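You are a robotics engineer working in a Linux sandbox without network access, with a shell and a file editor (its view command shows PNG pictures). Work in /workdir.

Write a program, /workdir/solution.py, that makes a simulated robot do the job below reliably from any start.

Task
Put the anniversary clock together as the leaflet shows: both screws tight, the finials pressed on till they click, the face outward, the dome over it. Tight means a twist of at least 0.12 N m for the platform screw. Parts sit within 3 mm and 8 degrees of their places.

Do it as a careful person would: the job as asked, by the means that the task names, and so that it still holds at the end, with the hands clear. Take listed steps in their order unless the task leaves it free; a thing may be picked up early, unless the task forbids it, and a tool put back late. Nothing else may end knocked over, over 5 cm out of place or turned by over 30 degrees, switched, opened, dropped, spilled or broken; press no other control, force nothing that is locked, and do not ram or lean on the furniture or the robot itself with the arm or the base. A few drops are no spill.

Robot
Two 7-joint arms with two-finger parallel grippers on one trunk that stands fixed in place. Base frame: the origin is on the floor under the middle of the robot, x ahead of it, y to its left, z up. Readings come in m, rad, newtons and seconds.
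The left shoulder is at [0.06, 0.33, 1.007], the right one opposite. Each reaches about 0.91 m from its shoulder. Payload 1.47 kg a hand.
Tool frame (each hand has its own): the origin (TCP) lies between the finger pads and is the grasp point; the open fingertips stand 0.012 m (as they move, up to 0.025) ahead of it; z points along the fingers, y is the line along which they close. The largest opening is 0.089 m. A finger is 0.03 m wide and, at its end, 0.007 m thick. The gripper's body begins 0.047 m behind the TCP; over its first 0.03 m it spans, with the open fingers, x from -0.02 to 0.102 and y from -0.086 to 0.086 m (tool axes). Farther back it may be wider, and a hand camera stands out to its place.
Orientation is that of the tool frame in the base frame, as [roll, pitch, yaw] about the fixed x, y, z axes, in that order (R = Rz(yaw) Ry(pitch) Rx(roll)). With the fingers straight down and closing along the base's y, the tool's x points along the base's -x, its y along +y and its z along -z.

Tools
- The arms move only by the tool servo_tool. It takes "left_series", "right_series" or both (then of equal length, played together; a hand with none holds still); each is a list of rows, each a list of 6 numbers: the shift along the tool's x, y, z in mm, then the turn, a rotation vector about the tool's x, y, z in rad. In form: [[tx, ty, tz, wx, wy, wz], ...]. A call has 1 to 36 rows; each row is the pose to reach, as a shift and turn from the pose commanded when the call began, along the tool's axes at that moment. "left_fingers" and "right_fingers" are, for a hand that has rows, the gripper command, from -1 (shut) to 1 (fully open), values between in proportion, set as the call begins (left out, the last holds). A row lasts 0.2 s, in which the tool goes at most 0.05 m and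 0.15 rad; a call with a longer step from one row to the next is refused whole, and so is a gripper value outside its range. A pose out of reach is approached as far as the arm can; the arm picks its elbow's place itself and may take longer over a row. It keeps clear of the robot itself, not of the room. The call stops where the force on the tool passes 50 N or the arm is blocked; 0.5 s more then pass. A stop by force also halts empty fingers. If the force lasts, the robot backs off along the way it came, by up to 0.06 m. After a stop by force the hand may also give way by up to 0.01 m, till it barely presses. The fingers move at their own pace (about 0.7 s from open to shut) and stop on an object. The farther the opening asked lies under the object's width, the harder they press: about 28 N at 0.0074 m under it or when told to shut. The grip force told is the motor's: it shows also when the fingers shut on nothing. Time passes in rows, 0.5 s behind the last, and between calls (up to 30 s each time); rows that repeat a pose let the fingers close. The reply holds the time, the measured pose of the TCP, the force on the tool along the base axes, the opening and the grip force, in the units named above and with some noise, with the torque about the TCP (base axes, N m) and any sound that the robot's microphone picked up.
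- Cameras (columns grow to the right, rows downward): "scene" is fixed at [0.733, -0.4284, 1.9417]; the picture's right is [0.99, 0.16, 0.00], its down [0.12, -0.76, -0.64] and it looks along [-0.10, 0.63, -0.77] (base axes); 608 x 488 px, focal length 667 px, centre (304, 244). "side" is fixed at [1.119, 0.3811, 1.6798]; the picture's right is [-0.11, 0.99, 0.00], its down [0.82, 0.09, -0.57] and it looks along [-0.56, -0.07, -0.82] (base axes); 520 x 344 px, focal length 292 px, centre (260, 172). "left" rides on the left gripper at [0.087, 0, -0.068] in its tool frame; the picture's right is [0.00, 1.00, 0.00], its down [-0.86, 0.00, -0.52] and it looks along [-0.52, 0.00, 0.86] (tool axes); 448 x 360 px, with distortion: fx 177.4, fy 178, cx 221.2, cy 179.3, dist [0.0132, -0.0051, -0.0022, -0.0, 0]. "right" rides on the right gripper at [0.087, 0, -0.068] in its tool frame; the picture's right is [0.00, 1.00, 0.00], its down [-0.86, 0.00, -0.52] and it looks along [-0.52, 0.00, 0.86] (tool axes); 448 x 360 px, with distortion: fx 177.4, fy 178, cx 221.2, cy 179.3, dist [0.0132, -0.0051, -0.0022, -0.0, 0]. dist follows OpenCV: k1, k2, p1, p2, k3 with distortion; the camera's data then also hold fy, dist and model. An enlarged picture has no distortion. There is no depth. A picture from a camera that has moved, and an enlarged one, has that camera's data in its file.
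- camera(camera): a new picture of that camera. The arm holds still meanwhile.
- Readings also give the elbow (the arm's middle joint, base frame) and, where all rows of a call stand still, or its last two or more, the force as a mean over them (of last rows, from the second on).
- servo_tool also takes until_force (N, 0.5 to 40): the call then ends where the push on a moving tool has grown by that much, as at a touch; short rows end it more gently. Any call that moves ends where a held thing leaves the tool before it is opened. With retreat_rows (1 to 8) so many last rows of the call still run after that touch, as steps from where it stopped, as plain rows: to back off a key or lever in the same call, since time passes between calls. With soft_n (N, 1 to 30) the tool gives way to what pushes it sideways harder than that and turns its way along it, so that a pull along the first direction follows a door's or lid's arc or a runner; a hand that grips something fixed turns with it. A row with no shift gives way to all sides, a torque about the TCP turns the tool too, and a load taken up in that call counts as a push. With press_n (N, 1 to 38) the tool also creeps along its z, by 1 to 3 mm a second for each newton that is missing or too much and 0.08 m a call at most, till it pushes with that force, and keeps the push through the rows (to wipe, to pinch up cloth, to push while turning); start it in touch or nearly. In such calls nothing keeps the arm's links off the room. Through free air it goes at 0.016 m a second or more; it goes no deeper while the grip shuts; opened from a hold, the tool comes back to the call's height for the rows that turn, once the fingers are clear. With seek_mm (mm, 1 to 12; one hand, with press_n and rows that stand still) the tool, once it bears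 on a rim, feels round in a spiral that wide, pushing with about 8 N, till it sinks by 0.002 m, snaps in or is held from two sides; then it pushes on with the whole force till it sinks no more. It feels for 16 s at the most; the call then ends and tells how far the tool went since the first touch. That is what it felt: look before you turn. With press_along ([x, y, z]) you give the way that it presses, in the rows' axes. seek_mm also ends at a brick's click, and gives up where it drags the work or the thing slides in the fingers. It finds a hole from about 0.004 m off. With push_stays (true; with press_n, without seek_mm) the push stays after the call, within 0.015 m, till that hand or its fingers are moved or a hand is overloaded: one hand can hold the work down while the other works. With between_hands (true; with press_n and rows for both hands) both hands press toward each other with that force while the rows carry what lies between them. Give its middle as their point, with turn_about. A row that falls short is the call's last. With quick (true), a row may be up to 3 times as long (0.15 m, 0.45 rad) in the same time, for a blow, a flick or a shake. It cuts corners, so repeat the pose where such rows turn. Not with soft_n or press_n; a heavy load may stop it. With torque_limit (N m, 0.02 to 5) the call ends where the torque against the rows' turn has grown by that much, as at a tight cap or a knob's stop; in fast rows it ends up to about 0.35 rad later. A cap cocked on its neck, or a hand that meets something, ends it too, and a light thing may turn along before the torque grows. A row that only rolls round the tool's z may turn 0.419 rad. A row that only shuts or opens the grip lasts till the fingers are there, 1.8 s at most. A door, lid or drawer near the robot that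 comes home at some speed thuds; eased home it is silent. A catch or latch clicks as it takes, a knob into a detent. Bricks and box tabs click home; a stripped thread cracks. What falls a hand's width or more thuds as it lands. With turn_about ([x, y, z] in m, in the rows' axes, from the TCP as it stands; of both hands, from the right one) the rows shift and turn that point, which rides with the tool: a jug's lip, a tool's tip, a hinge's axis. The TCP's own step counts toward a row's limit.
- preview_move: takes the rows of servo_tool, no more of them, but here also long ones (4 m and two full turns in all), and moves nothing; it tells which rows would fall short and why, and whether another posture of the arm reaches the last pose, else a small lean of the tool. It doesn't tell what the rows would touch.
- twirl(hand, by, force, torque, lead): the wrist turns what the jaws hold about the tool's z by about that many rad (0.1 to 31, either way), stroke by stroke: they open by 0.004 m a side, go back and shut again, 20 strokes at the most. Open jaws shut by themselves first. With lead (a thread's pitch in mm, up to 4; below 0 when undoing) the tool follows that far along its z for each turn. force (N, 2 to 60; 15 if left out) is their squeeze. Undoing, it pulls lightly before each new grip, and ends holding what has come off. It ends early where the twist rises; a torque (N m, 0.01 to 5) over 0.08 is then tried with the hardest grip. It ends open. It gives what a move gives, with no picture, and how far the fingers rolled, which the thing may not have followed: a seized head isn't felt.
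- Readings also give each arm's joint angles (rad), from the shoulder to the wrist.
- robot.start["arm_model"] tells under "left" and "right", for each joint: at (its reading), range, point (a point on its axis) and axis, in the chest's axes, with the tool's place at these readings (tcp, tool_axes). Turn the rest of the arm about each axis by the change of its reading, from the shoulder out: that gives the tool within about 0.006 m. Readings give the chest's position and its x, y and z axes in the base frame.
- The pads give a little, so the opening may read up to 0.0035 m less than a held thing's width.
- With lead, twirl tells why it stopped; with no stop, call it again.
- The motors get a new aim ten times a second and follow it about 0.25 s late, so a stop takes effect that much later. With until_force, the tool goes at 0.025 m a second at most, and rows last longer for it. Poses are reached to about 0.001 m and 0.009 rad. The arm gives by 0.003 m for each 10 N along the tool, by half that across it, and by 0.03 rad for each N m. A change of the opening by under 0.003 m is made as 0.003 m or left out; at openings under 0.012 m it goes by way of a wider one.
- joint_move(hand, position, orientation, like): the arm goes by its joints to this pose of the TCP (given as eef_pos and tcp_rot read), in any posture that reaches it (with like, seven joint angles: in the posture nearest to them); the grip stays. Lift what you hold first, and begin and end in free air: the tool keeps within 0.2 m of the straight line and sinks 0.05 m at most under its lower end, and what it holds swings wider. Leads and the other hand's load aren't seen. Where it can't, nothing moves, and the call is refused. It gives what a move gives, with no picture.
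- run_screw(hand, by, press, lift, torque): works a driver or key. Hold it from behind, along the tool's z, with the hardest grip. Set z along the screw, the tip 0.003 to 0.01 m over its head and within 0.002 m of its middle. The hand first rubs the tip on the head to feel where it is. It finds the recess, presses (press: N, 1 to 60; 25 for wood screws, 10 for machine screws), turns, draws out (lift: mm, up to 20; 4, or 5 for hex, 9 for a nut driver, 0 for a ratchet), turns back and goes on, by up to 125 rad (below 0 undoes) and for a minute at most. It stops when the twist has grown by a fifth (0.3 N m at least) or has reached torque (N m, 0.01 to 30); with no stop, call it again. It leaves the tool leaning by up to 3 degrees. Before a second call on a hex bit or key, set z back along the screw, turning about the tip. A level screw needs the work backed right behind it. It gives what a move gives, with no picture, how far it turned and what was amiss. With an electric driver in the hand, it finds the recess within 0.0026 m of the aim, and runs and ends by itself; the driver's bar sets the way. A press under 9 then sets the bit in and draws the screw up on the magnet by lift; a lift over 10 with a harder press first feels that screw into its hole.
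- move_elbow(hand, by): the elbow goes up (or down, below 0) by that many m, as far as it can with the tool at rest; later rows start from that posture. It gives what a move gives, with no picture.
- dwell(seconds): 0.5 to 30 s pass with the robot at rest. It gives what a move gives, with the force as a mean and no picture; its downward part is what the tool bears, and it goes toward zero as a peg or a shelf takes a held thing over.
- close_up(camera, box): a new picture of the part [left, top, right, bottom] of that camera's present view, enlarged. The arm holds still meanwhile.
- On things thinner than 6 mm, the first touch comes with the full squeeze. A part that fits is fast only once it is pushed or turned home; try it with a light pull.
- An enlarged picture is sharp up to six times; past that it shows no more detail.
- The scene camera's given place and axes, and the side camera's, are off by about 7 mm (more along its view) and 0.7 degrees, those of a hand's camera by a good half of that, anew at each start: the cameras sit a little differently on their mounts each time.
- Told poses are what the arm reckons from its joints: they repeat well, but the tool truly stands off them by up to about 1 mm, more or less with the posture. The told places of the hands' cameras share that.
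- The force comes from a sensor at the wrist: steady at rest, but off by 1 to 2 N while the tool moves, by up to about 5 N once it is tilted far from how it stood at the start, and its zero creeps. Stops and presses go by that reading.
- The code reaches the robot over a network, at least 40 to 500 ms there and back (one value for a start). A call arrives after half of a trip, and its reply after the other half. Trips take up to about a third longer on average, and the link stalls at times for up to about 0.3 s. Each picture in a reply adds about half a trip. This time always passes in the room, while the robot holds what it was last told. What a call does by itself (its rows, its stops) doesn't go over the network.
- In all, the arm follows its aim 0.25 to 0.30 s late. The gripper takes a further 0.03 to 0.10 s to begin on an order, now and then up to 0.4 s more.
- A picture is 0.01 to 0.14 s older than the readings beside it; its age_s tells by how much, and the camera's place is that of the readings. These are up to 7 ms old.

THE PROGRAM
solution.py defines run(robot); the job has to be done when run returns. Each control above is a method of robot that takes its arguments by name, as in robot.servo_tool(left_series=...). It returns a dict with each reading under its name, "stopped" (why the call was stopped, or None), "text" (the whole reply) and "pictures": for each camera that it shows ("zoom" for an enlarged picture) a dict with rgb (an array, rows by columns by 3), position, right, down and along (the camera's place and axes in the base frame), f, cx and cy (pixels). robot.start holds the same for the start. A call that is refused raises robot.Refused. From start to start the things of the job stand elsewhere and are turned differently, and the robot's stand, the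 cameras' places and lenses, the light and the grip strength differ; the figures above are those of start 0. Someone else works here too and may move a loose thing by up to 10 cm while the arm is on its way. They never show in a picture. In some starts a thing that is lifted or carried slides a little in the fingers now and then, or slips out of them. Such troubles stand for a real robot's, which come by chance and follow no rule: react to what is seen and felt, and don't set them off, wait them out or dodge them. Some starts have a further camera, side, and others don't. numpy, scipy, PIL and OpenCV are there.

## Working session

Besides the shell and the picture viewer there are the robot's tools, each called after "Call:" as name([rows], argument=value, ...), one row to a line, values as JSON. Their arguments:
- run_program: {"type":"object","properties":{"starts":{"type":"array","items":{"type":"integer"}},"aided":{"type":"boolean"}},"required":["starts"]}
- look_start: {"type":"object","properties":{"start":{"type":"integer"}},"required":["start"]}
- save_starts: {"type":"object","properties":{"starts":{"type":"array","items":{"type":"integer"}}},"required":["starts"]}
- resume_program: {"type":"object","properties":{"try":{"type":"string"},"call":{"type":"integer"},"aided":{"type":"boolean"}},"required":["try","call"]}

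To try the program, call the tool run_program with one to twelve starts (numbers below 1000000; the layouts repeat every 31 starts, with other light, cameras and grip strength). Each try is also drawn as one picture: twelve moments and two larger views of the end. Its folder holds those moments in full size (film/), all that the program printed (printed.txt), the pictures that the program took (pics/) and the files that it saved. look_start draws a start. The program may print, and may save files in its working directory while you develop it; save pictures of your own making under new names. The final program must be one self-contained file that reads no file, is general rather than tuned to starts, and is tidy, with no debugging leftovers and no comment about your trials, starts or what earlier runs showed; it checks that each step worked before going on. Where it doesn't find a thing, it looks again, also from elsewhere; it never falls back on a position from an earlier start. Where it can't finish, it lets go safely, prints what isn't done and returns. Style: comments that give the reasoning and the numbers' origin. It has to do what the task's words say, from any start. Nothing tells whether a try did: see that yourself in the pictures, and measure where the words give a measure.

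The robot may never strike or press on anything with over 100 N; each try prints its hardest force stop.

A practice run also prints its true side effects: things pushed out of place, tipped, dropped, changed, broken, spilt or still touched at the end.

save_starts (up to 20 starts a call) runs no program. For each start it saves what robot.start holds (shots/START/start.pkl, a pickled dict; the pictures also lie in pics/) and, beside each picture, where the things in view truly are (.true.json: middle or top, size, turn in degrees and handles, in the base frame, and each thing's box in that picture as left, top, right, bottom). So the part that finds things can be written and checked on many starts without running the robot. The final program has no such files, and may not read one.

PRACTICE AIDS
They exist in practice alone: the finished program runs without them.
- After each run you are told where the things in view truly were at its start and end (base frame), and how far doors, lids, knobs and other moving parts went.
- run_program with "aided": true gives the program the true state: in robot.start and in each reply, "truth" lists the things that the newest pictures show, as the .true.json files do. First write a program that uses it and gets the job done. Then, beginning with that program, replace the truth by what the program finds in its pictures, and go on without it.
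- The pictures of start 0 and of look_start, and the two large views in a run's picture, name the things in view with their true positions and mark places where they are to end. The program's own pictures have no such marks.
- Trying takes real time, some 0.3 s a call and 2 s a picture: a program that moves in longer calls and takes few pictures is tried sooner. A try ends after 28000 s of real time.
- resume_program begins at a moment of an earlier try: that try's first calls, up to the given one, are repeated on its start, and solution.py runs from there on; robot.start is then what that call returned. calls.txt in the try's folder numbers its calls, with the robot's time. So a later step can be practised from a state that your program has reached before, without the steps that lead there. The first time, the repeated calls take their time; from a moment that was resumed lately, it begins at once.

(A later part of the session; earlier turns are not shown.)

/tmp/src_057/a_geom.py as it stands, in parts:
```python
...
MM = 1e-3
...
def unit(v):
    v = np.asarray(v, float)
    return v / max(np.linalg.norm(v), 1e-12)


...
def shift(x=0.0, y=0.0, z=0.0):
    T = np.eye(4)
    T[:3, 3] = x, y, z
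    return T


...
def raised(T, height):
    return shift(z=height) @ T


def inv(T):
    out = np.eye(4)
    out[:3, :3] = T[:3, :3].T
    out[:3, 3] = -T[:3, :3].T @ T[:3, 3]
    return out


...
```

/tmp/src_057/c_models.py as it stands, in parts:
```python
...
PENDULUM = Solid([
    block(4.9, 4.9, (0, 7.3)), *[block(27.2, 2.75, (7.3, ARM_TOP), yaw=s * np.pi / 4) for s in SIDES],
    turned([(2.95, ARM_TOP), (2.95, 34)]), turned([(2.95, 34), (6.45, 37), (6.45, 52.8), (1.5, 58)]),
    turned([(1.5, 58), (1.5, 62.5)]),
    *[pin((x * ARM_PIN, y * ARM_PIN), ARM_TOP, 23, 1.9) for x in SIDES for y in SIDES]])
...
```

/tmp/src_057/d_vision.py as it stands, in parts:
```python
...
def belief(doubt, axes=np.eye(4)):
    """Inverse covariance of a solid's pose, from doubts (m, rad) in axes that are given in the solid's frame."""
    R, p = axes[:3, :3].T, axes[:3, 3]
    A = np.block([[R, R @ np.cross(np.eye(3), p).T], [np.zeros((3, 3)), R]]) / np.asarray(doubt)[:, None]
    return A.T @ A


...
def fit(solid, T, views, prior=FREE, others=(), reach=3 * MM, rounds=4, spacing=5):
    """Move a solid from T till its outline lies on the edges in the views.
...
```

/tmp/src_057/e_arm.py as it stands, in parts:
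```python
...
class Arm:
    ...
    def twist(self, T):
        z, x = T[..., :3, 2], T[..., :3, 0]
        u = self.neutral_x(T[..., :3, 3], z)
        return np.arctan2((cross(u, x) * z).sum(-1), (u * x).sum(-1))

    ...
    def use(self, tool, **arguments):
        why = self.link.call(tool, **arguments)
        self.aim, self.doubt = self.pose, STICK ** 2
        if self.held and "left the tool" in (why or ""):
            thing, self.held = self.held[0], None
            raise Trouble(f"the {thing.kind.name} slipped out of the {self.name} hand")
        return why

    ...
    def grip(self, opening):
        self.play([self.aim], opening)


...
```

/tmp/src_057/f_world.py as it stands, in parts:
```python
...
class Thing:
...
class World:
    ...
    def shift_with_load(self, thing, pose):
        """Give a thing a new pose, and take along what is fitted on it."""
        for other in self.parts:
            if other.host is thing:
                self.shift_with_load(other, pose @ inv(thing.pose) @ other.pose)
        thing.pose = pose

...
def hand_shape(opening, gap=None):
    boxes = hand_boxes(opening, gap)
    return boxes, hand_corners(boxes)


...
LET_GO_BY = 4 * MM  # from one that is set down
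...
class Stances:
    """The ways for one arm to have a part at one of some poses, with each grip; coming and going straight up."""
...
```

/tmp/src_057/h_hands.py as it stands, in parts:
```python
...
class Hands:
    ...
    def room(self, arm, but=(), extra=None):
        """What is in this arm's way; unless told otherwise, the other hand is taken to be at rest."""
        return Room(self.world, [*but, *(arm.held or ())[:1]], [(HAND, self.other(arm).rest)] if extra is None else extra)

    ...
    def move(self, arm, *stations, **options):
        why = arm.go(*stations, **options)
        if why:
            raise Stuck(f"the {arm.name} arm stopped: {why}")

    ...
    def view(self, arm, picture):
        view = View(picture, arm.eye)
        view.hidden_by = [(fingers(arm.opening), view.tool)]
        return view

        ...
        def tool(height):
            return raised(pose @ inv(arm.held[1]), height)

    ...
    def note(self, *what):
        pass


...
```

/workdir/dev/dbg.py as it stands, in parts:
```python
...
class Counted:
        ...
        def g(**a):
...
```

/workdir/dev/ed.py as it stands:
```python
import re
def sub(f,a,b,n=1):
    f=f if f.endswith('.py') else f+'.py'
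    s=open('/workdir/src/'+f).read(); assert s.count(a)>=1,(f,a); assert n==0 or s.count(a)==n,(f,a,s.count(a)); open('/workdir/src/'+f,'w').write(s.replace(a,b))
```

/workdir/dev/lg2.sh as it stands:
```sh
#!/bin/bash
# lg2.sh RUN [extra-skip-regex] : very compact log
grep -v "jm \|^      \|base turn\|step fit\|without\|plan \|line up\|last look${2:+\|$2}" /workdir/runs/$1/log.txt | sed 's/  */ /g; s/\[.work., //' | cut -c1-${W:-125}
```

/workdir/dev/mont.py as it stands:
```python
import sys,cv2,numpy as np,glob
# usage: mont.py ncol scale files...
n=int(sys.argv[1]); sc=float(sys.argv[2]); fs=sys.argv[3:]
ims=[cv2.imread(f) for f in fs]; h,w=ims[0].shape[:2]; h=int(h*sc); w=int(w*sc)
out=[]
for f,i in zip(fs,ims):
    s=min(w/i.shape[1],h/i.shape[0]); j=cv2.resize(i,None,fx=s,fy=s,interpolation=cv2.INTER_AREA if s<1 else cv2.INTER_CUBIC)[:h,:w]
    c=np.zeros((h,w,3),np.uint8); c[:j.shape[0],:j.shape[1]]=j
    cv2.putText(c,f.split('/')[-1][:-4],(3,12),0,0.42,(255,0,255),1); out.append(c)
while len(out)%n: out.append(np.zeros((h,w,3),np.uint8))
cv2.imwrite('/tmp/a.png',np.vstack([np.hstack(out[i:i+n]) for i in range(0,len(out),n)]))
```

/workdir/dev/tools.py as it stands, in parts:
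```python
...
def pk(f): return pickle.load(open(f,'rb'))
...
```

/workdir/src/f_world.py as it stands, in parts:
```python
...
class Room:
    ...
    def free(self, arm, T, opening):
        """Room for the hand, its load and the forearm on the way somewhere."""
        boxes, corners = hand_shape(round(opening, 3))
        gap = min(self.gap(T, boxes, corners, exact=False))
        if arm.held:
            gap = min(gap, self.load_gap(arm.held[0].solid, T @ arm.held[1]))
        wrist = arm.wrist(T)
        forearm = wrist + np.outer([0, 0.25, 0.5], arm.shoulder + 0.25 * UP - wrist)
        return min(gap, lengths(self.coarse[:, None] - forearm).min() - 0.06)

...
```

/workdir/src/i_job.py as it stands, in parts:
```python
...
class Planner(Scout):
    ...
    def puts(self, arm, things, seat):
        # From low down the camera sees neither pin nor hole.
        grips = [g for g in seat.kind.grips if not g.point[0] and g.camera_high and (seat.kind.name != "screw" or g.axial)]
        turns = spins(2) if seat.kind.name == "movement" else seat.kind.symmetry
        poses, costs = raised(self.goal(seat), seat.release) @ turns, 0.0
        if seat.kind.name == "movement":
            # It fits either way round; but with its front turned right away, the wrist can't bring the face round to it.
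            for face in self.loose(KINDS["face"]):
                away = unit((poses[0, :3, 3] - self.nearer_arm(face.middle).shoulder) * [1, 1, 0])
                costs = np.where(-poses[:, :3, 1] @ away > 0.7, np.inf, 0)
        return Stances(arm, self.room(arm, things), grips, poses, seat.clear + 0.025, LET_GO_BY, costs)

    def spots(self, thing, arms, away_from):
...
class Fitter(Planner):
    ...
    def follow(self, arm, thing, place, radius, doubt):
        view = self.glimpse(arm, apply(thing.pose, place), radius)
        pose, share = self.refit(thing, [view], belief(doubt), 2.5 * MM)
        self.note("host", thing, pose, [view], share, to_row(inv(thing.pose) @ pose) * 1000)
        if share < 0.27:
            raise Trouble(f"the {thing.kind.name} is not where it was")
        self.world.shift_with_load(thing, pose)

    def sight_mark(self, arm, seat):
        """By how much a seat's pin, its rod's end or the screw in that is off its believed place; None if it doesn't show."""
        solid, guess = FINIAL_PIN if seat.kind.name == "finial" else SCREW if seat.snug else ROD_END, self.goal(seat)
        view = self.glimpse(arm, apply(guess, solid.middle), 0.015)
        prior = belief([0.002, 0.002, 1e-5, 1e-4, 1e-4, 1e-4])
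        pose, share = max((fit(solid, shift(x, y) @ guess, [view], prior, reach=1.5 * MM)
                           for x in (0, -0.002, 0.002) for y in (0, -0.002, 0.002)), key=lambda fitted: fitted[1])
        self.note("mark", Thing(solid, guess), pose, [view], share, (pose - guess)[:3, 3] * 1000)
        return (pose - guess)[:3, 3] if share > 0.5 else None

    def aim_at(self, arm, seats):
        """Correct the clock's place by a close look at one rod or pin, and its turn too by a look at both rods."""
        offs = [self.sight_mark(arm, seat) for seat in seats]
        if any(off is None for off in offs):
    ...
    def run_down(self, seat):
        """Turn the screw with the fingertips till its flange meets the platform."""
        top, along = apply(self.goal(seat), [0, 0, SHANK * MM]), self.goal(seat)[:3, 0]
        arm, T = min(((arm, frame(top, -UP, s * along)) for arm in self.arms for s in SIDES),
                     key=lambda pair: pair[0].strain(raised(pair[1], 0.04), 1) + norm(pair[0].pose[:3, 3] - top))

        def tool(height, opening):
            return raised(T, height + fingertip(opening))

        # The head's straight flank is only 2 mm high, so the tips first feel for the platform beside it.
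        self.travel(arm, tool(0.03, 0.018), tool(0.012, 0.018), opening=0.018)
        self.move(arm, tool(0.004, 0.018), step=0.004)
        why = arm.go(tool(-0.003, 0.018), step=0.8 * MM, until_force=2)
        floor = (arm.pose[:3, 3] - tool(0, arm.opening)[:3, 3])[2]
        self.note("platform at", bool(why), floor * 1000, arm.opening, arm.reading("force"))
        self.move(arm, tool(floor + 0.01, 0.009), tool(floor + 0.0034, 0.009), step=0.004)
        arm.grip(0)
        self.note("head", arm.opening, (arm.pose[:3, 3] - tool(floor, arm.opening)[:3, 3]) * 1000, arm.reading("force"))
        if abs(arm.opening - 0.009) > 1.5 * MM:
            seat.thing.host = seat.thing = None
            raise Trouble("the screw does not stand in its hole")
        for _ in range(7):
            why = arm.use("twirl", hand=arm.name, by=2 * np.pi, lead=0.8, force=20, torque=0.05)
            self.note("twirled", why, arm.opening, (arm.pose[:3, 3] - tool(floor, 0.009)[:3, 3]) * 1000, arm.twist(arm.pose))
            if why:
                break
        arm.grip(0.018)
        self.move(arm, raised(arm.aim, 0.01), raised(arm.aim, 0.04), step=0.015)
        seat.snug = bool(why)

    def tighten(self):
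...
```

```bash
cd /workdir; python - <<'E'
exec(open('/workdir/dev/ed.py').read())
sub('f_world','''        """Room for the hand, its load and the forearm on the way somewhere."""
        boxes, corners = hand_shape(round(opening, 3))
''','''        """Room for the hand, its load and the forearm on the way somewhere, with the fingers at any opening up to this."""
        boxes, corners = hand_shape(round(opening, 3), round(min(opening, arm.opening), 3))
''')
E
W=150 dev/lg2.sh 057_start5 "stroke\|blade\|pressed" | sed -n '/#579/,$p' | grep -v "twirl {" | awk 'NR<6 || /^#1[2-9][0-9][0-9]/ || /TROUBLE/ || /step/' | head -120
```

```text
#579 t=729 twirled the grip shut on nothing 0.0 [-0.56 1.07 4.68] -0.1874
#592 t=747 examine screw [ 631.6 -152.1 752.8] tilt 0.0 0.6612
#600 t=762 grip screw 0.0123 0.0125 [ 0.22 0.11 -0.1 0.3 1.59 -5.72]
#606 t=769 in hand screw [627.1 373. 766. ] tilt 0.1 0.8696 [-0.05 0.01 -0.07 -0.17 1.44 0.1 ]
#608 t=774 set down True [ 0.53 -0.48 0.82]
#639 t=807 step run down screw 2
#651 t=932 step tighten the screws
TROUBLE the screw does not get tight 'tighten', 'drive']
#893 t=1266 step tighten the screws
#1206 t=1637 examine finial [593.5 -47.2 746.4] tilt 90.5 0.9153
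#1214 t=1649 grip finial 0.0117 0.0115 [ 0.37 0.27 -0.19 -5.61 -4.35 -1.59]
#1220 t=1656 in hand finial [699.9 203.7 760.2] tilt 90.1 0.8679 [-0.37 0.07 -0.87 0. 2.74 0.38]
#1222 t=1660 set down True [ 0.26 -0.3 1.17]
#1233 t=1672 examine finial [699.9 204.4 746.2] tilt 90.9 0.8636
#1241 t=1683 grip finial 0.0117 0.012 [0.27 0.6 0.33 2.85 5.8 2.68]
#1246 t=1690 in hand finial [604.9 88.1 905. ] tilt 0.2 0.7722 [-0.13 0.03 -0.29 -1.01 -0.45 0.58]
#1247 t=1690 host movement [599.7 70.6 856.5] tilt 0.1 0.6012 [-0.01 -0.25 0.05 -0.78 0.16 -2.97]
#1248 t=1690 mark bit [604. 83.9 874.5] tilt 0.1 0.7241 [ 0.01 -4.02 -0. ]
#1252 t=1696 lowered True [ 0.22 -0.1 8.22] [-0.4 0. 0.9]
#1253 t=1699 lowered True [ 0.62 -0. 7.82] [-0.1 0.1 0.8]
#1254 t=1716 sought None [ 1.22 -1.9 5.22] [1.2 1.6 8.4]
#1257 t=1717 in hand finial [603.3 79.7 900.1] tilt 0.6 0.5054 [-0.18 0.15 -0.95 1.69 0.13 -0.96]
#1259 t=1717 host movement [599.9 68.8 856.5] tilt 0.1 0.3677 [-2.27 0.33 0.01 -0.16 -0.04 29.76]
#1261 t=1717 mark bit [604.3 84. 874.5] tilt 0.1 0.8065 [ 0.69 -2.28 0. ]
#1267 t=1728 lowered True [-0.01 0.62 6.41] [-0.3 0.1 0.9]
#1268 t=1730 lowered True [0.59 0.02 5.01] [-0.3 0.5 1.4]
#1269 t=1748 sought None [-0.21 -0.18 4.81] [1.5 1. 7.6]
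#1272 t=1749 in hand finial [601.4 81.8 899.8] tilt 0.2 0.5263 [-0.43 -0.01 -1.2 -0.32 0.72 0.18]
#1274 t=1749 host movement [599.7 69.1 856.5] tilt 0.1 0.6573 [-2.7 -0.62 -0.01 -0.31 -0.3 2.32]
#1276 t=1749 mark bit [603.5 83.7 874.5] tilt 0.1 0.8065 [ 0.12 -2.91 -0. ]
#1279 t=1755 lowered True [0.47 0.17 5.19] [-0.5 -0.2 1. ]
#1280 t=1758 lowered True [0.17 0.77 4.79] [-1.1 1.1 1.4]
#1281 t=1775 sought None [-1.13 0.47 4.59] [0.9 3.9 8.3]
#1284 t=1776 in hand finial [600.1 80.6 899.1] tilt 0.3 0.5395 [-0.44 -0.01 -1.18 -0.37 0.7 0.21]
#1286 t=1776 host movement [600.2 68.5 856.5] tilt 0.1 0.687 [-2.27 0.61 0.02 -0.8 -0.16 -0.3 ]
#1288 t=1776 mark bit [604.2 83. 874.5] tilt 0.1 0.9231 [ 0.32 -3.03 -0. ]
#1291 t=1783 lowered True [0.82 0.85 4.85] [-0.6 1. 1.7]
#1292 t=1785 lowered True [-0.88 -0.25 5.35] [0.1 1.5 2.1]
#1293 t=1802 sought None [ 0.02 -0.45 4.95] [-1.3 7.5 8.4]
#1296 t=1804 in hand finial [601. 77.1 899.6] tilt 0.2 0.5 [-0.43 -0.05 -1.18 -0.54 0.65 0.31]
#1298 t=1804 host movement [599.8 67.2 856.5] tilt 0.1 0.4841 [-1.78 -0.51 0.02 -0.34 -0.12 7.37]
#1300 t=1804 mark bit [603.3 83.5 874.5] tilt 0.1 0.8065 [-0.18 -1.24 -0. ]
#1304 t=1812 lowered True [ 0.16 -0.02 4.73] [-0.5 0. 1.3]
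#1305 t=1815 lowered True [0.36 0.08 4.63] [-0.6 0.2 1.5]
#1306 t=1832 sought None [-1.04 -0.12 4.13] [1.8 2.5 8.6]
#1309 t=1833 in hand finial [600.1 82. 899.8] tilt 0.2 0.4557 [-0.32 0.06 -1.08 0.04 0.06 -0.02]
#1311 t=1833 host movement [600.4 65.3 856.6] tilt 0.2 0.4219 [ 0.75 0.6 0.04 -1.06 0.19 0.48]
#1313 t=1833 mark bit [604.4 82.9 874.6] tilt 0.2 0.9583 [ 0.4 0.08 -0. ]
#1317 t=1841 lowered True [0.45 0.47 5.13] [-0.2 0.5 1. ]
#1318 t=1844 lowered True [0.35 0.47 5.13] [-0.1 0.7 1.5]
#1319 t=1861 sought None [0.35 0.27 4.83] [1.3 7.2 7.5]
#1322 t=1862 in hand finial [600.2 76.2 900.3] tilt 0.4 0.4744 [-0.46 -0.07 -1.23 -0.69 0.55 0.39]
#1324 t=1862 host movement [600.1 67.4 856.6] tilt 0.2 0.5669 [-2.09 -0.43 0.02 -0.38 0.02 3.65]
#1326 t=1862 mark bit [603.8 82.9 874.6] tilt 0.2 0.9355 [ 0.14 -1.99 -0. ]
#1329 t=1869 lowered True [0.15 0.06 4.51] [-0.1 0.3 1. ]
#1330 t=1871 lowered True [0.25 0.26 4.31] [-0.1 -0.3 1.5]
#1331 t=1889 sought None [-0.45 -0.04 4.01] [2.2 2.2 8.8]
#1334 t=1890 in hand finial [599.1 80.4 898.9] tilt 0.4 0.4375 [-0.24 0.09 -1.04 -0.06 -0.21 0.03]
#1336 t=1890 host movement [600.5 67.6 856.6] tilt 0.2 0.7638 [ -2.08 0.5 0.03 0.29 -0.17 -19.06]
#1338 t=1890 mark bit [604.7 82.1 874.6] tilt 0.2 1.0 [ 0.29 -2.94 -0. ]
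#1343 t=1900 lowered True [-0.23 0.37 5.01] [-0.2 0.3 1.1]
#1344 t=1902 lowered True [0.07 0.37 5.01] [-0.7 0.3 1.5]
#1345 t=1919 sought None [-0.73 2.67 3.61] [0.1 0. 8.7]
TROUBLE the finial does not go onto its place 'bring', 'insert']
#1433 t=2002 survey table 0.7398 
#1507 t=2055 survey table 0.7398 
#1528 t=2089 on seat finial [606.3 101.6 889.3] tilt 8.4 0.2 [ -0.89 2.35 2.6 -141.77 11.92 -0.03]
#1536 t=2096 on seat finial [606.5 68.7 886.3] tilt 11.5 0.1889 [ -4.01 3.98 -0.16 151.54 133.99 -0.26]
#1544 t=2108 examine finial [ 748.7 -285.2 754.2] tilt 90.9 0.9622
#1551 t=2118 grip finial 0.0117 0.012 [-0.26 0.01 -0.27 -1.51 -1.37 -1.11]
#1557 t=2126 in hand finial [602.6 99.5 905.9] tilt 0.5 0.8769 [ 0.14 0.04 0.06 -0. -6.31 -0.5 ]
#1559 t=2126 host movement [598.2 83. 856.6] tilt 0.2 0.3864 [-0. 0.33 0. -0.01 -0.04 7.83]
#1561 t=2126 mark bit [602.2 102.9 874.6] tilt 0.2 0.1154 [ 0.28 2.42 -0. ]
TROUBLE the finial's place is not where it was 'bring', 'insert', 'look', 'aim_at']
#1568 t=2142 set down True [0.78 0.34 0.38]
#1647 t=2182 survey table 0.7398 
#1727 t=2234 survey table 0.7398 
#1750 t=2271 on seat finial [604.2 104.4 882.9] tilt 6.9 0.2469 [ -5.49 2.68 -3.83 5.16 119.85 0.03]
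#1758 t=2278 on seat finial [607.3 68.8 888.5] tilt 3.0 0.1778 [-2.21 2.84 1.67 53.51 15.06 -0.03]
#1767 t=2291 examine finial [ 749. -284.9 754.3] tilt 91.3 0.8989
#1773 t=2301 grip finial 0.0117 0.012 [ 0.18 0.05 -0.02 0.73 2.36 -2.73]
#1779 t=2308 in hand finial [602.1 100.6 905.6] tilt 0.5 0.8806 [ 0.26 0.01 0.22 0. -9.36 -0.83]
#1781 t=2308 host movement [598.4 83. 856.6] tilt 0.2 0.3556 [-0. 0.25 0. -0.01 -0.02 4.21]
#1783 t=2308 mark bit [600.2 100.5 874.6] tilt 0.2 0.1154 [-1.96 -0.02 -0. ]
TROUBLE the finial's place is not where it was 'bring', 'insert', 'look', 'aim_at']
#1790 t=2325 set down True [0.49 0.45 0.49]
```

```bash
cd /workdir/runs/057_start5; python ../../dev/mont.py 3 1 n1247_host*.jpg n1248_mark*.jpg n1261_mark*.jpg n1338_mark*.jpg n1559_host*.jpg n1561_mark*.jpg; grep -n "FINIAL_PIN\|^MOVEMENT" -A3 ../../src/c_models.py | head -30; grep "base turn" log.txt | cut -c1-150
```

```text
42:MOVEMENT = Solid([
43-    block(24, 11, (0, CASE_TOP)), block(28.4, (-18, -11), (0, 3)),
44-    *[block((s * 21, s * 28.4), (-18, -15), (0, 21.3)) for s in SIDES],
45-    *[block((s * 25.6, s * 28.4), (-15, -11), (0, 21.3)) for s in SIDES],
--
48:FINIAL_PIN = Solid([pin((0, 0), 0, 6.5)])
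49-FINIAL = Solid([turned([(5.85, 0), (5.85, 16.1), (2.5, 19.1)]), turned([(2.5, 19.1), (4.1, 22.5), (0.7, 31)])])
50-
51-# The dial is on the face's -y side.
#114 t=83 base turn bit [642.2  77.7 800.2] tilt 0.0 0.807 [ 0.1  -0.17 -0.56 -1.23  0.68  3.84]
#270 t=224 base turn bit [611.9  79.1 800.4] tilt 0.0 0.7644 [  -0.01   -0.28    0.24    0.26   -0.29 -382.36]
#983 t=1328 base turn bit [604.7  71.2 804.7] tilt 0.0 0.7497 [   0.11   -0.05    0.18    1.09   -0.24 -149.44]
#1520 t=2078 base turn bit [603.1  71.2 821.8] tilt 0.0 0.5371 [ 0.17 -0.26  0.24  0.47  0.5   3.27]
#1742 t=2261 base turn bit [602.9  71.2 821.7] tilt 0.0 0.5547 [ 0.19 -0.11  0.19  0.48  0.49  5.69]
```

View /tmp/a.png

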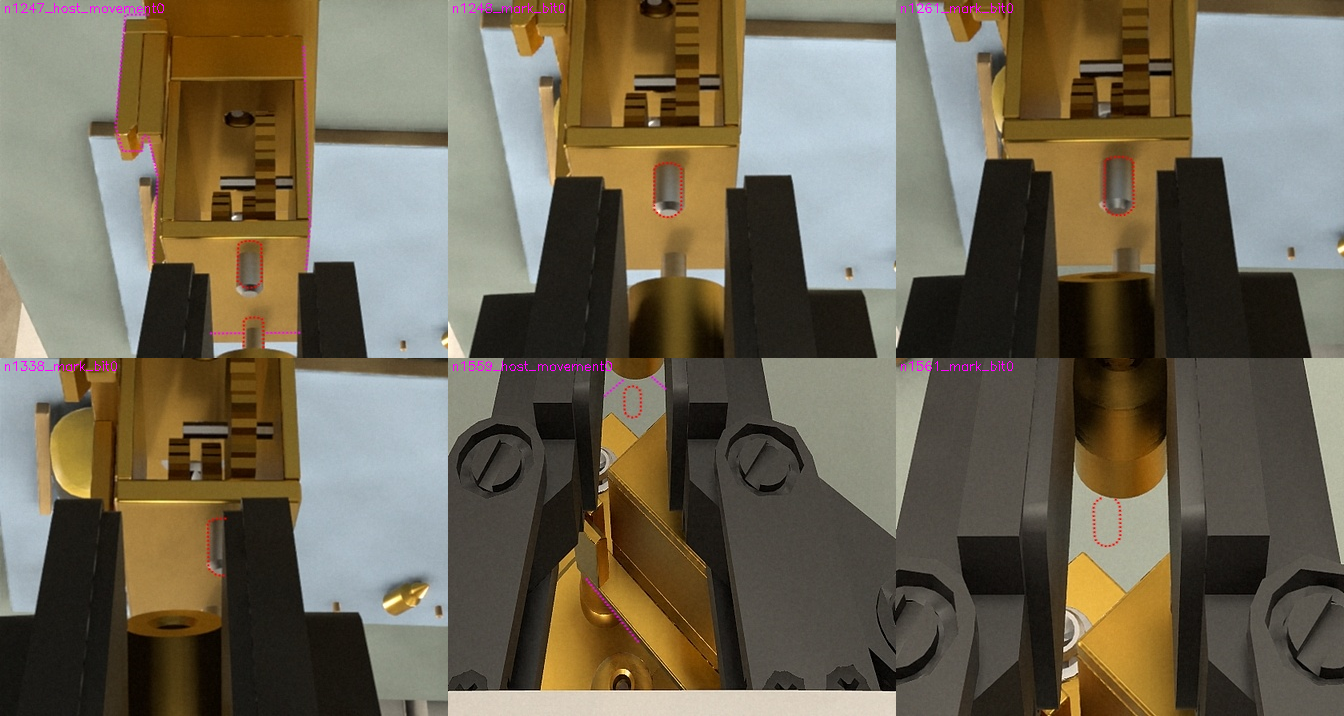

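```bash
cd /workdir; grep -A12 "TROUBLE the finial does not" runs/057_start5/log.txt | cut -c1-170; grep -A20 "^#1433 " runs/057_start5/log.txt | grep finial;  grep "heard" runs/057_start5/log.txt | cut -c1-150; sed -n '/^#651 /,/^#893 /p' runs/057_start5/log.txt | grep -v " jm \|line up" | sed 's/  */ /g' | awk '!/stroke/ || ++n%4==0' | cut -c1-110 | head -70
```

```text
TROUBLE the finial does not go onto its place ['work', 'bring', 'insert']
   #1349 jm left dt 2.9 dq 1.72 dp 0.41 miss 0.13 0.7 [-0.3 -0.2  0.   1.5  0.   1.8  0. ]  
   #1355 servo_tool heard thud, thud stopped None
#1358 t=1966 step fit the finial (2 to go)
   #1360 jm left dt 1.8 dq 0.85 dp 0.22 miss 0.03 0.9 [-0.4  0.4  0.1  1.2  0.2  1.4  0.2]  
   #1368 jm left dt 2.9 dq 0.68 dp 0.20 miss 0.02 0.5 [ 0.3  0.4 -0.1  1.2 -0.2  1.4 -0.2]  
   #1382 jm left dt 4.2 dq 0.84 dp 0.09 miss 0.02 0.4 [0.1 0.3 0.1 1.4 0.2 1.2 0.6]  
   #1396 jm left dt 5.2 dq 1.63 dp 0.16 miss 0.05 0.6 [ 0.6  0.3 -0.1  1.5 -0.2  1.1 -1. ]  
   #1410 jm left dt 5.2 dq 1.00 dp 0.46 miss 0.01 0.2 [-0.3 -0.2  0.   1.5  0.   1.8  0. ]  
   #1412 jm right dt 2.4 dq 0.65 dp 0.26 miss 0.02 0.3 [-0.   0.2  0.1  1.6  0.2  1.1  0.6]  
   #1426 jm right dt 5.1 dq 1.60 dp 0.16 miss 0.11 1.1 [ 0.5  0.2 -0.1  1.6 -0.2  1.1 -1. ]  
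#1433 t=2002 survey table 0.7398 
      base [603.  70. 787.] t0 
      finial [ 749. -286.  754.] t90 
      finial [ 749. -286.  754.] t90 
   #1166 servo_tool heard None stopped stopped in row 2 (right hand): it sank and bears again, or is held from two sides; the commanded pose is now th
   #1355 servo_tool heard thud, thud stopped None
#651 t=932 step tighten the screws
#651 t=932 plan driver None inf None None
#660 t=948 examine screwdriver [ 589.5 -159.9 761.3] tilt 82.6 0.8373
#660 t=948 plan driver None inf None None
#660 t=948 plan driver right 2.7788 0.1582 [ 43.67 0. 27.1 -0. -1692.97 -0. ]
#660 t=948 without dome 0 inf 2.7788
#668 t=964 examine dome [ 724.9 -185. 845.1] tilt 0.0 0.954
#672 t=968 last look dome [ 724.8 -185. 845.1] tilt 0.1 0.8984 0.8837
#675 t=974 grip dome 0.022 0.0221 [ 0.44 -0.42 -0.4 -0.89 3.26 -2.42]
#679 t=979 in hand dome [781. -9.7 851.9] tilt 0.7 0.8929 [-0.05 -0.03 -0.02 0.98 7.96 0.57]
#681 t=983 set down True [0.32 0.32 0.29]
#683 t=986 plan driver right 2.7788 0.1582 [ 43.67 0. 27.1 -0. -1692.97 -0. ]
#691 t=996 examine screwdriver [ 589.5 -159.8 761.3] tilt 82.5 0.835
#691 t=996 plan driver right 2.8111 0.1582 [ 43.67 0. 27.1 -0. -1692.97 -0. ]
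#694 t=1003 last look screwdriver [ 589.6 -159.8 761.5] tilt 82.8 0.8009 0.7603
#697 t=1008 grip screwdriver 0.0288 0.03 [-0.08 -0.42 -0.09 -0.75 -2.77 0.47]
#698 t=1009 meeting [ 680. -120. 879.78] [-0.02 0.72 0.7 ] -0.7701
#702 t=1012 blade bit [ 679.4 -115.4 886.4] tilt 47.7 0.9701 [-0.4 -0.86 0.85]
#706 t=1022 grip screwdriver 0.0346 0.0312 [-0.25 -0.06 -0.62 3.28 4.58 2.99]
#714 t=1031 blade bit [621.3 38.1 860.3] tilt 0.6 0.675 [-0.53 0.51 -0.04]
#716 t=1031 host base [611.1 78.5 787.6] tilt 0.1 0.9699 [ 0.38 0.8 -0.08 -0.06 -0.01 0. ]
#719 t=1038 length 0.3048 [-0.8 0.4 3.2] -0.2
#723 t=1041 blade bit [620.8 37.4 859.4] tilt 0.1 0.6786 [-0.04 0.08 -0.01]
#725 t=1043 blade bit [620.8 37.5 859.4] tilt 0.1 0.6964 [ 0. -0.02 -0.01]
#726 t=1043 mark bit [619.6 37.2 835.2] tilt 0.1 0.716 [-1.47 -0.5 -0. ]
#737 t=1060 stroke [ 0.36 0.54 -2.34] [ 0.99 -3.43 -7.29] 0.008
#741 t=1066 stroke [ 0.83 0.01 -2.24] [ 1.07 -3.58 -8.17] 0.0276
#745 t=1071 stroke [ 0.5 0.01 -2.23] [ 0.75 -4.32 -6.86] 0.0278
#749 t=1076 stroke [-0.64 -0.81 -2.63] [-0.58 -3.11 -8.95] 0.0182
#754 t=1082 blade bit [618.8 37.3 860. ] tilt 1.6 0.6744 [-1.88 0.99 0.02]
#756 t=1084 blade bit [619. 36.6 860.4] tilt 0.2 0.7455 [-0.07 0. -0.01]
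#758 t=1084 mark bit [617.6 36.1 835.2] tilt 0.1 0.7848 [-2.04 -1.07 -0. ]
#766 t=1097 stroke [ 0.08 0.49 -1.25] [ 1.21 -3.11 -8.55] -0.002
#770 t=1102 stroke [ 0.85 0.28 -2.75] [-0.08 -5.19 -8.68] 0.0085
#774 t=1107 stroke [ 0.68 0.07 -2.75] [ 0.6 -4.83 -7.47] -0.0012
#778 t=1112 stroke [ 0.33 -0.53 -2.84] [-0.78 -4.56 -7.58] 0.0063
#784 t=1120 blade bit [617.3 35.9 859.9] tilt 1.3 0.7 [-1.51 0.06 0.01]
#787 t=1122 blade bit [618.6 35.8 859.8] tilt 0.2 0.7037 [-0. -0.13 -0.01]
#789 t=1122 mark bit [614.8 33.6 835.2] tilt 0.1 0.8209 [-2.72 -2.53 -0. ]
#794 t=1131 stroke [-0.22 0.38 -1.56] [-2.08 -1.93 -5.05] -0.0109
#798 t=1136 stroke [ 1.6 0.58 -3.04] [ 0.87 -2.62 -6.95] -0.0156
#802 t=1141 stroke [ 0.27 0.25 -3.35] [ 0.17 -3.5 -8.07] 0.016
#806 t=1146 stroke [ 0.41 -0.78 -3.35] [-1.61 -3.2 -7.93] 0.0056
#813 t=1155 blade bit [614.5 32.7 860. ] tilt 1.3 0.7797 [-1.91 -0.26 -0. ]
#816 t=1157 blade bit [615.3 32.3 859.1] tilt 0.3 0.7273 [ 0.02 -0.28 -0.05]
#818 t=1157 mark bit [612.8 32.5 835.2] tilt 0.1 0.7432 [-2.03 -1.13 -0. ]
#823 t=1166 stroke [-0.48 0.25 -2.32] [-1.04 -0.84 -2.7 ] -0.0104
#827 t=1171 stroke [ 0.88 0.53 -3.61] [-0.54 -3.85 -9.11] 0.0063
#831 t=1176 stroke [ 0.97 0.44 -3.7 ] [ 0.48 -3.48 -7.29] 0.0048
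#835 t=1181 stroke [ 0.77 -0.1 -3.49] [-0.54 -5.27 -8.46] -0.0276
#839 t=1186 stroke [ 0.27 -0.88 -3.8 ] [-1.18 -4.29 -9.08] 0.0036
#843 t=1192 blade bit [612. 32.3 859. ] tilt 1.1 0.7193 [-1.69 -0.34 -0.01]
#846 t=1194 blade bit [613. 31.7 859.3] tilt 0.3 0.7358 [ 0.12 -0.24 -0.01]
#848 t=1194 mark bit [610. 30. 835.2] tilt 0.1 0.8358 [-2.84 -2.52 -0. ]
#855 t=1205 stroke [ 1.45 0.98 -4.01] [-0.93 -3.62 -6.96] 0.0143
#859 t=1211 stroke [ 0.58 0.28 -4.1 ] [-0.68 -3.42 -8.8 ] -0.007
#863 t=1216 stroke [ 0.37 -0.12 -4.2 ] [ 0.08 -3.94 -8.23] 0.0114
#867 t=1221 stroke [ 0.23 -1.04 -4.39] [-1.06 -2.48 -9.68] 0.0213
TROUBLE the screw does not get tight ['work', 'tighten', 'drive']
#869 t=1224 meeting [ 680. -120. 879.78] [-0.02 0.72 0.7 ] -0.7328
 #871 REFUSED joint_move it found no way there; nothing moved [0.16 0.59 0.33 1.3 0.69 0.91 0.09] from [0.236,
#875 t=1232 blade bit [ 679.1 -114.3 885. ] tilt 45.4 0.7966 [-1.58 0.33 -0.39]
#879 t=1242 grip screwdriver 0.0288 0.0283 [ 0.42 -0.61 -0.28 6.2 -6.63 3.22]
#889 t=1260 set down True [ 0.46 -0.19 -0.2 ]
#893 t=1266 step tighten the screws
```

```bash
cd /workdir; for s in 0 3 10 17 5; do echo "== $s"; grep "platform at\| head \|twirled\|stood" runs/057_start$s/log.txt | sed 's/  */ /g; s/the twist at the wrist rose to the torque asked for/TW/; s/^#[0-9]* t=[0-9]* //' | awk '/twirled/{printf "%s %s|", $2, $(NF-1); next} /stood/{printf "\n"} {printf "%s | ", substr($0,1,38)}'; echo; echo "strokes: $(grep -c 'mark bit' runs/057_start$s/log.txt) marks; $(grep ' stroke ' runs/057_start$s/log.txt | awk '{split($1,a,"#"); if (a[2]!=p+1) printf "[%d", a[2]; p=a[2]; if ($NF>0.21) printf " ok%d]", a[2]}')"; done; grep -n "^SCREW\b" -A4 src/c_models.py; grep -n "def fingertip" -A6 src/c_models.py
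```

```text
== 0

stood True [-0.89 0.16 3.06] [-1.9 -0. | platform at True -0.2362 0.0163 [0.1 0 | head 0.0087 [ 0.06 -0.23 4.19] [-1.6 - | None 3.38]|None 2.78]|None 2.28]|TW 1.38]|
stood True [ 0.25 -0.09 3.65] [0.3 0.5 | platform at True 0.3936 0.016 [0.2 0.4 | head 0.0087 [0.17 0.2 3.89] [ 1. -0.5  | None 2.88]|None 2.38]|None 1.48]|TW 0.68]|
strokes: 10 marks; [762 ok775][923 ok931]
== 3

stood True [-0.13 -0.02 3.71] [-0.8 1. | platform at True 0.5518 0.0183 [ 0.1 - | head 0.0088 [-0.17 0.33 4.39] [-1.3 0. | None 3.38]|None 2.58]|None 1.78]|TW 0.98]|
strokes: 7 marks; 
== 10

stood True [-0.16 -0.14 3.1 ] [-2.1 -0 | platform at True -0.1773 0.0161 [-0.6  | head 0.0089 [-0.34 -0.17 3.98] [-0.8 0 | None 3.08]|None 2.18]|None 1.48]|TW 0.78]|
stood True [ 0.19 -0.18 3.83] [ 0.4 -0 | platform at True 0.7075 0.0192 [0.4 0. | head 0.0089 [-0.52 -0.35 3.99] [0.4 0. | None 3.28]|None 2.68]|None 1.48]|TW 0.88]|
strokes: 12 marks; [737 ok746][773 ok786]
== 17

stood True [-0.09 -0.02 2.76] [ 0.2 -0 | platform at True 0.2861 0.0159 [0.3 0. | head 0.0088 [0.63 0.51 4.08] [ 0.9 -0. | None 3.17]|None 2.57]|None 1.57]|TW 1.17]|
stood True [ 0.08 -0.15 3.18] [ 0.3 -0 | platform at True 0.3429 0.0159 [-0.3 0 | head 0.0088 [ 0.23 -0.03 3.88] [ 2.4 - | None 3.27]|None 2.07]|None 1.57]|TW 0.77]|
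strokes: 14 marks; [827 ok839][862 ok872]
== 5

stood True [-0.42 0.09 4.5 ] [-0.3 -0. | platform at True 0.7372 0.0163 [-0.1 - | head 0.0089 [-0.36 -0.83 3.88] [-0.2 - | None 3.38]|None 2.88]|the 4.68]|
stood True [0.05 0.48 4.39] [-0.2 0.1  | platform at True 0.6474 0.0199 [0.3 0. | head 0.0089 [ 0.07 -0.08 4.18] [-0.1 0 | None 3.88]|None 2.68]|None 1.78]|TW 0.98]|
strokes: 25 marks; [734[764[793[823[852[1041 ok1051][1076 ok1091]
37:SCREW = Solid([
38-    turned([(1.9, 0), (2.35, 0.6), (2.35, SHANK)], HEAD), turned([(6.15, SHANK), (6.15, 5.1)], STEEL),
39-    turned([(4.5, 5.1), (4.5, 7.2), (3.75, 8.4)], HEAD), mouth((0, 0), 8.4, 2.85)], spacing=1.5 * MM)
40-
41-# The channel for the face runs along the movement's -y side, between two stops and behind two lips.
118:def fingertip(opening):
119-    """How far the tips stand ahead of the TCP: 12 mm when open, and they swing on links of 55 mm."""
120-    return 0.012 + np.sqrt(0.055 ** 2 - (opening / 2 - 0.009) ** 2) - 0.042
121-
122-
123-def finger_plate(half, y, z, corner):
124-    arc = np.linspace(0, np.pi / 2, 4)
```

```bash
cd /workdir; export OMP_NUM_THREADS=1; python - <<'E'
exec(open('/workdir/dev/ed.py').read())
sub('i_job','''        for _ in range(7):
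            why = arm.use("twirl", hand=arm.name, by=2 * np.pi, lead=0.8, force=20, torque=0.05)
            self.note("twirled", why, arm.opening, (arm.pose[:3, 3] - tool(floor, 0.009)[:3, 3]) * 1000, arm.twist(arm.pose))
            if why:
                break
        arm.grip(0.018)
        self.move(arm, raised(arm.aim, 0.01), raised(arm.aim, 0.04), step=0.015)
        seat.snug = bool(why)
''','''        # Tips that are too low ride up on the flange, but too high ones slip over the head; so each turn starts low.
        for height in np.maximum(2.9 - 0.8 * np.arange(7), 0.2) * MM:
            arm.grip(0.015)
            self.move(arm, shift(*(tool(floor + height, 0.009) - arm.aim)[:3, 3]) @ arm.aim)
            why = arm.use("twirl", hand=arm.name, by=2 * np.pi, lead=0.8, force=20, torque=0.05)
            self.note("twirled", why, arm.opening, (arm.pose[:3, 3] - tool(floor, 0.009)[:3, 3]) * 1000, arm.twist(arm.pose))
            seat.snug = "twist" in (why or "")
            if seat.snug:
                break
        arm.grip(0.018)
        self.move(arm, raised(arm.aim, 0.01), raised(arm.aim, 0.04), step=0.015)
''')
sub('i_job','''        self.world.shift_with_load(thing, pose)

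    def sight_mark''','''        carrier = thing if thing.solid is PENDULUM else self.base    # all else sits on pins, with hardly any play
        self.world.shift_with_load(carrier, pose @ inv(thing.pose) @ carrier.pose)

    def sight_mark''')
sub('i_job','''        prior = belief([0.002, 0.002, 1e-5, 1e-4, 1e-4, 1e-4])
        pose, share = max((fit(solid, shift(x, y) @ guess, [view], prior, reach=1.5 * MM)
                           for x in (0, -0.002, 0.002) for y in (0, -0.002, 0.002)), key=lambda fitted: fitted[1])
        self.note("mark", Thing(solid, guess), pose, [view], share, (pose - guess)[:3, 3] * 1000)
        return (pose - guess)[:3, 3] if share > 0.5 else None
''','''        prior = belief([0.002, 0.002, 1e-5, 1e-4, 1e-4, 1e-4])
        pose, share = max((fit(solid, shift(x, y) @ guess, [view], prior, reach=1.5 * MM)
                           for x in (0, -0.002, 0.002) for y in (0, -0.002, 0.002)), key=lambda fitted: fitted[1])
        # The flatter the view, the more an error in the height passes for one along the line of sight.
        off, sight = (pose - guess)[:3, 3], unit(view.pose[:3, 3] - guess[:3, 3])
        off -= sight * [1, 1, 0] * (off @ sight) / (1 + 14 * sight[2] ** 2)
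        self.note("mark", Thing(solid, guess), pose, [view], share, off * 1000, sight[2])
        return off if share > 0.5 else None
''')
sub('i_job','''        return Stances(arm, self.room(arm, things), grips, poses, seat.clear + 0.025, LET_GO_BY, costs)
''','''        costs = costs + np.array([[4 * max(-g.pose[2, 0] - 0.4, 0)] for g in grips])
        return Stances(arm, self.room(arm, things), grips, poses, seat.clear + 0.025, LET_GO_BY, costs)
''')
E
cat > /tmp/t.py <<'E'
import warnings; warnings.simplefilter('ignore')
exec(open('/workdir/dev/off.py').read()); VERBOSE=0
Q=pk('runs/057_start5/q.pkl')
for n,h,k,rows,a,b in Q:
    if 1345<=n<=1357 or 1238<=n<=1244: print(n,h,k,rows and len(rows),(np.array(b[0])*1000).round(1),np.round(b[2],2))
E
python /tmp/t.py; grep "^#123[0-9].*plan" runs/057_start5/log.txt
```

```text
1239 left servo_tool 4 [693.1 206.7 778. ] [ 0.12  0.87  0.03  2.1  -0.13 -0.89  0.  ]
1240 left servo_tool 7 [693.3 206.6 766.3] [ 0.12  0.91  0.02  2.08 -0.13 -0.9  -0.  ]
1241 left servo_tool 1 [693.1 205.7 766.5] [ 0.13  0.92  0.02  2.07 -0.12 -0.92 -0.  ]
1242 left servo_tool 6 [692.9 206.6 806.2] [ 0.12  0.79  0.03  2.14 -0.13 -0.86  0.  ]
1243 left joint_move None [602.2 108.2 925.2] [0.05 0.33 0.21 1.84 0.56 0.88 1.55]
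1244 left servo_tool 2 [603.  108.7 911.1] [0.05 0.35 0.21 1.86 0.56 0.85 1.53]
1345 left servo_tool 2 [602.3 104.2 895.9] [0.13 0.36 0.13 1.87 0.63 0.82 1.49]
1346 left servo_tool 3 [600.9 104.1 904.5] [0.14 0.35 0.13 1.86 0.61 0.85 1.51]
1347 left servo_tool 3 [602.8 101.8 924.5] [0.15 0.33 0.12 1.84 0.59 0.88 1.56]
1348 left servo_tool 5 [ 602.1  102.3 1047.4] [0.14 0.23 0.1  1.63 0.51 1.16 1.72]
1349 left joint_move None [ 441.4  448.4 1206.7] [-0.21 -0.16 -0.08  1.52 -0.02  1.78  0.01]
1350 left servo_tool 1 [ 441.9  448.4 1206.7] [-0.21 -0.16 -0.08  1.51 -0.02  1.78  0.01]
1351 left servo_tool 36 [ 441.9  448.2 1063.2] [-0.29 -0.27 -0.    2.05 -0.    1.36  0.  ]
1352 left servo_tool 36 [441.5 448.  919.3] [-0.29 -0.18 -0.01  2.38 -0.    0.94  0.  ]
1353 left servo_tool 36 [441.1 448.3 776. ] [-0.28  0.14 -0.02  2.51  0.    0.48 -0.  ]
1354 left servo_tool 10 [441.4 447.8 739.9] [-0.28  0.26 -0.02  2.51  0.    0.37 -0.  ]
1355 left servo_tool 1 [441.6 447.8 739.9] [-0.28  0.26 -0.02  2.51  0.    0.37 -0.  ]
1356 left servo_tool 5 [441.5 447.8 780. ] [-0.28  0.13 -0.02  2.51  0.    0.5   0.  ]
1357 left servo_tool 1 [441.5 447.8 780. ] [-0.28  0.13 -0.02  2.51  0.    0.5   0.  ]
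#1233 t=1672 plan finial left 0.185 left 2.9103 direct [   -6.5      0.      29.57    -0.   -2617.99    -0.  ]
```

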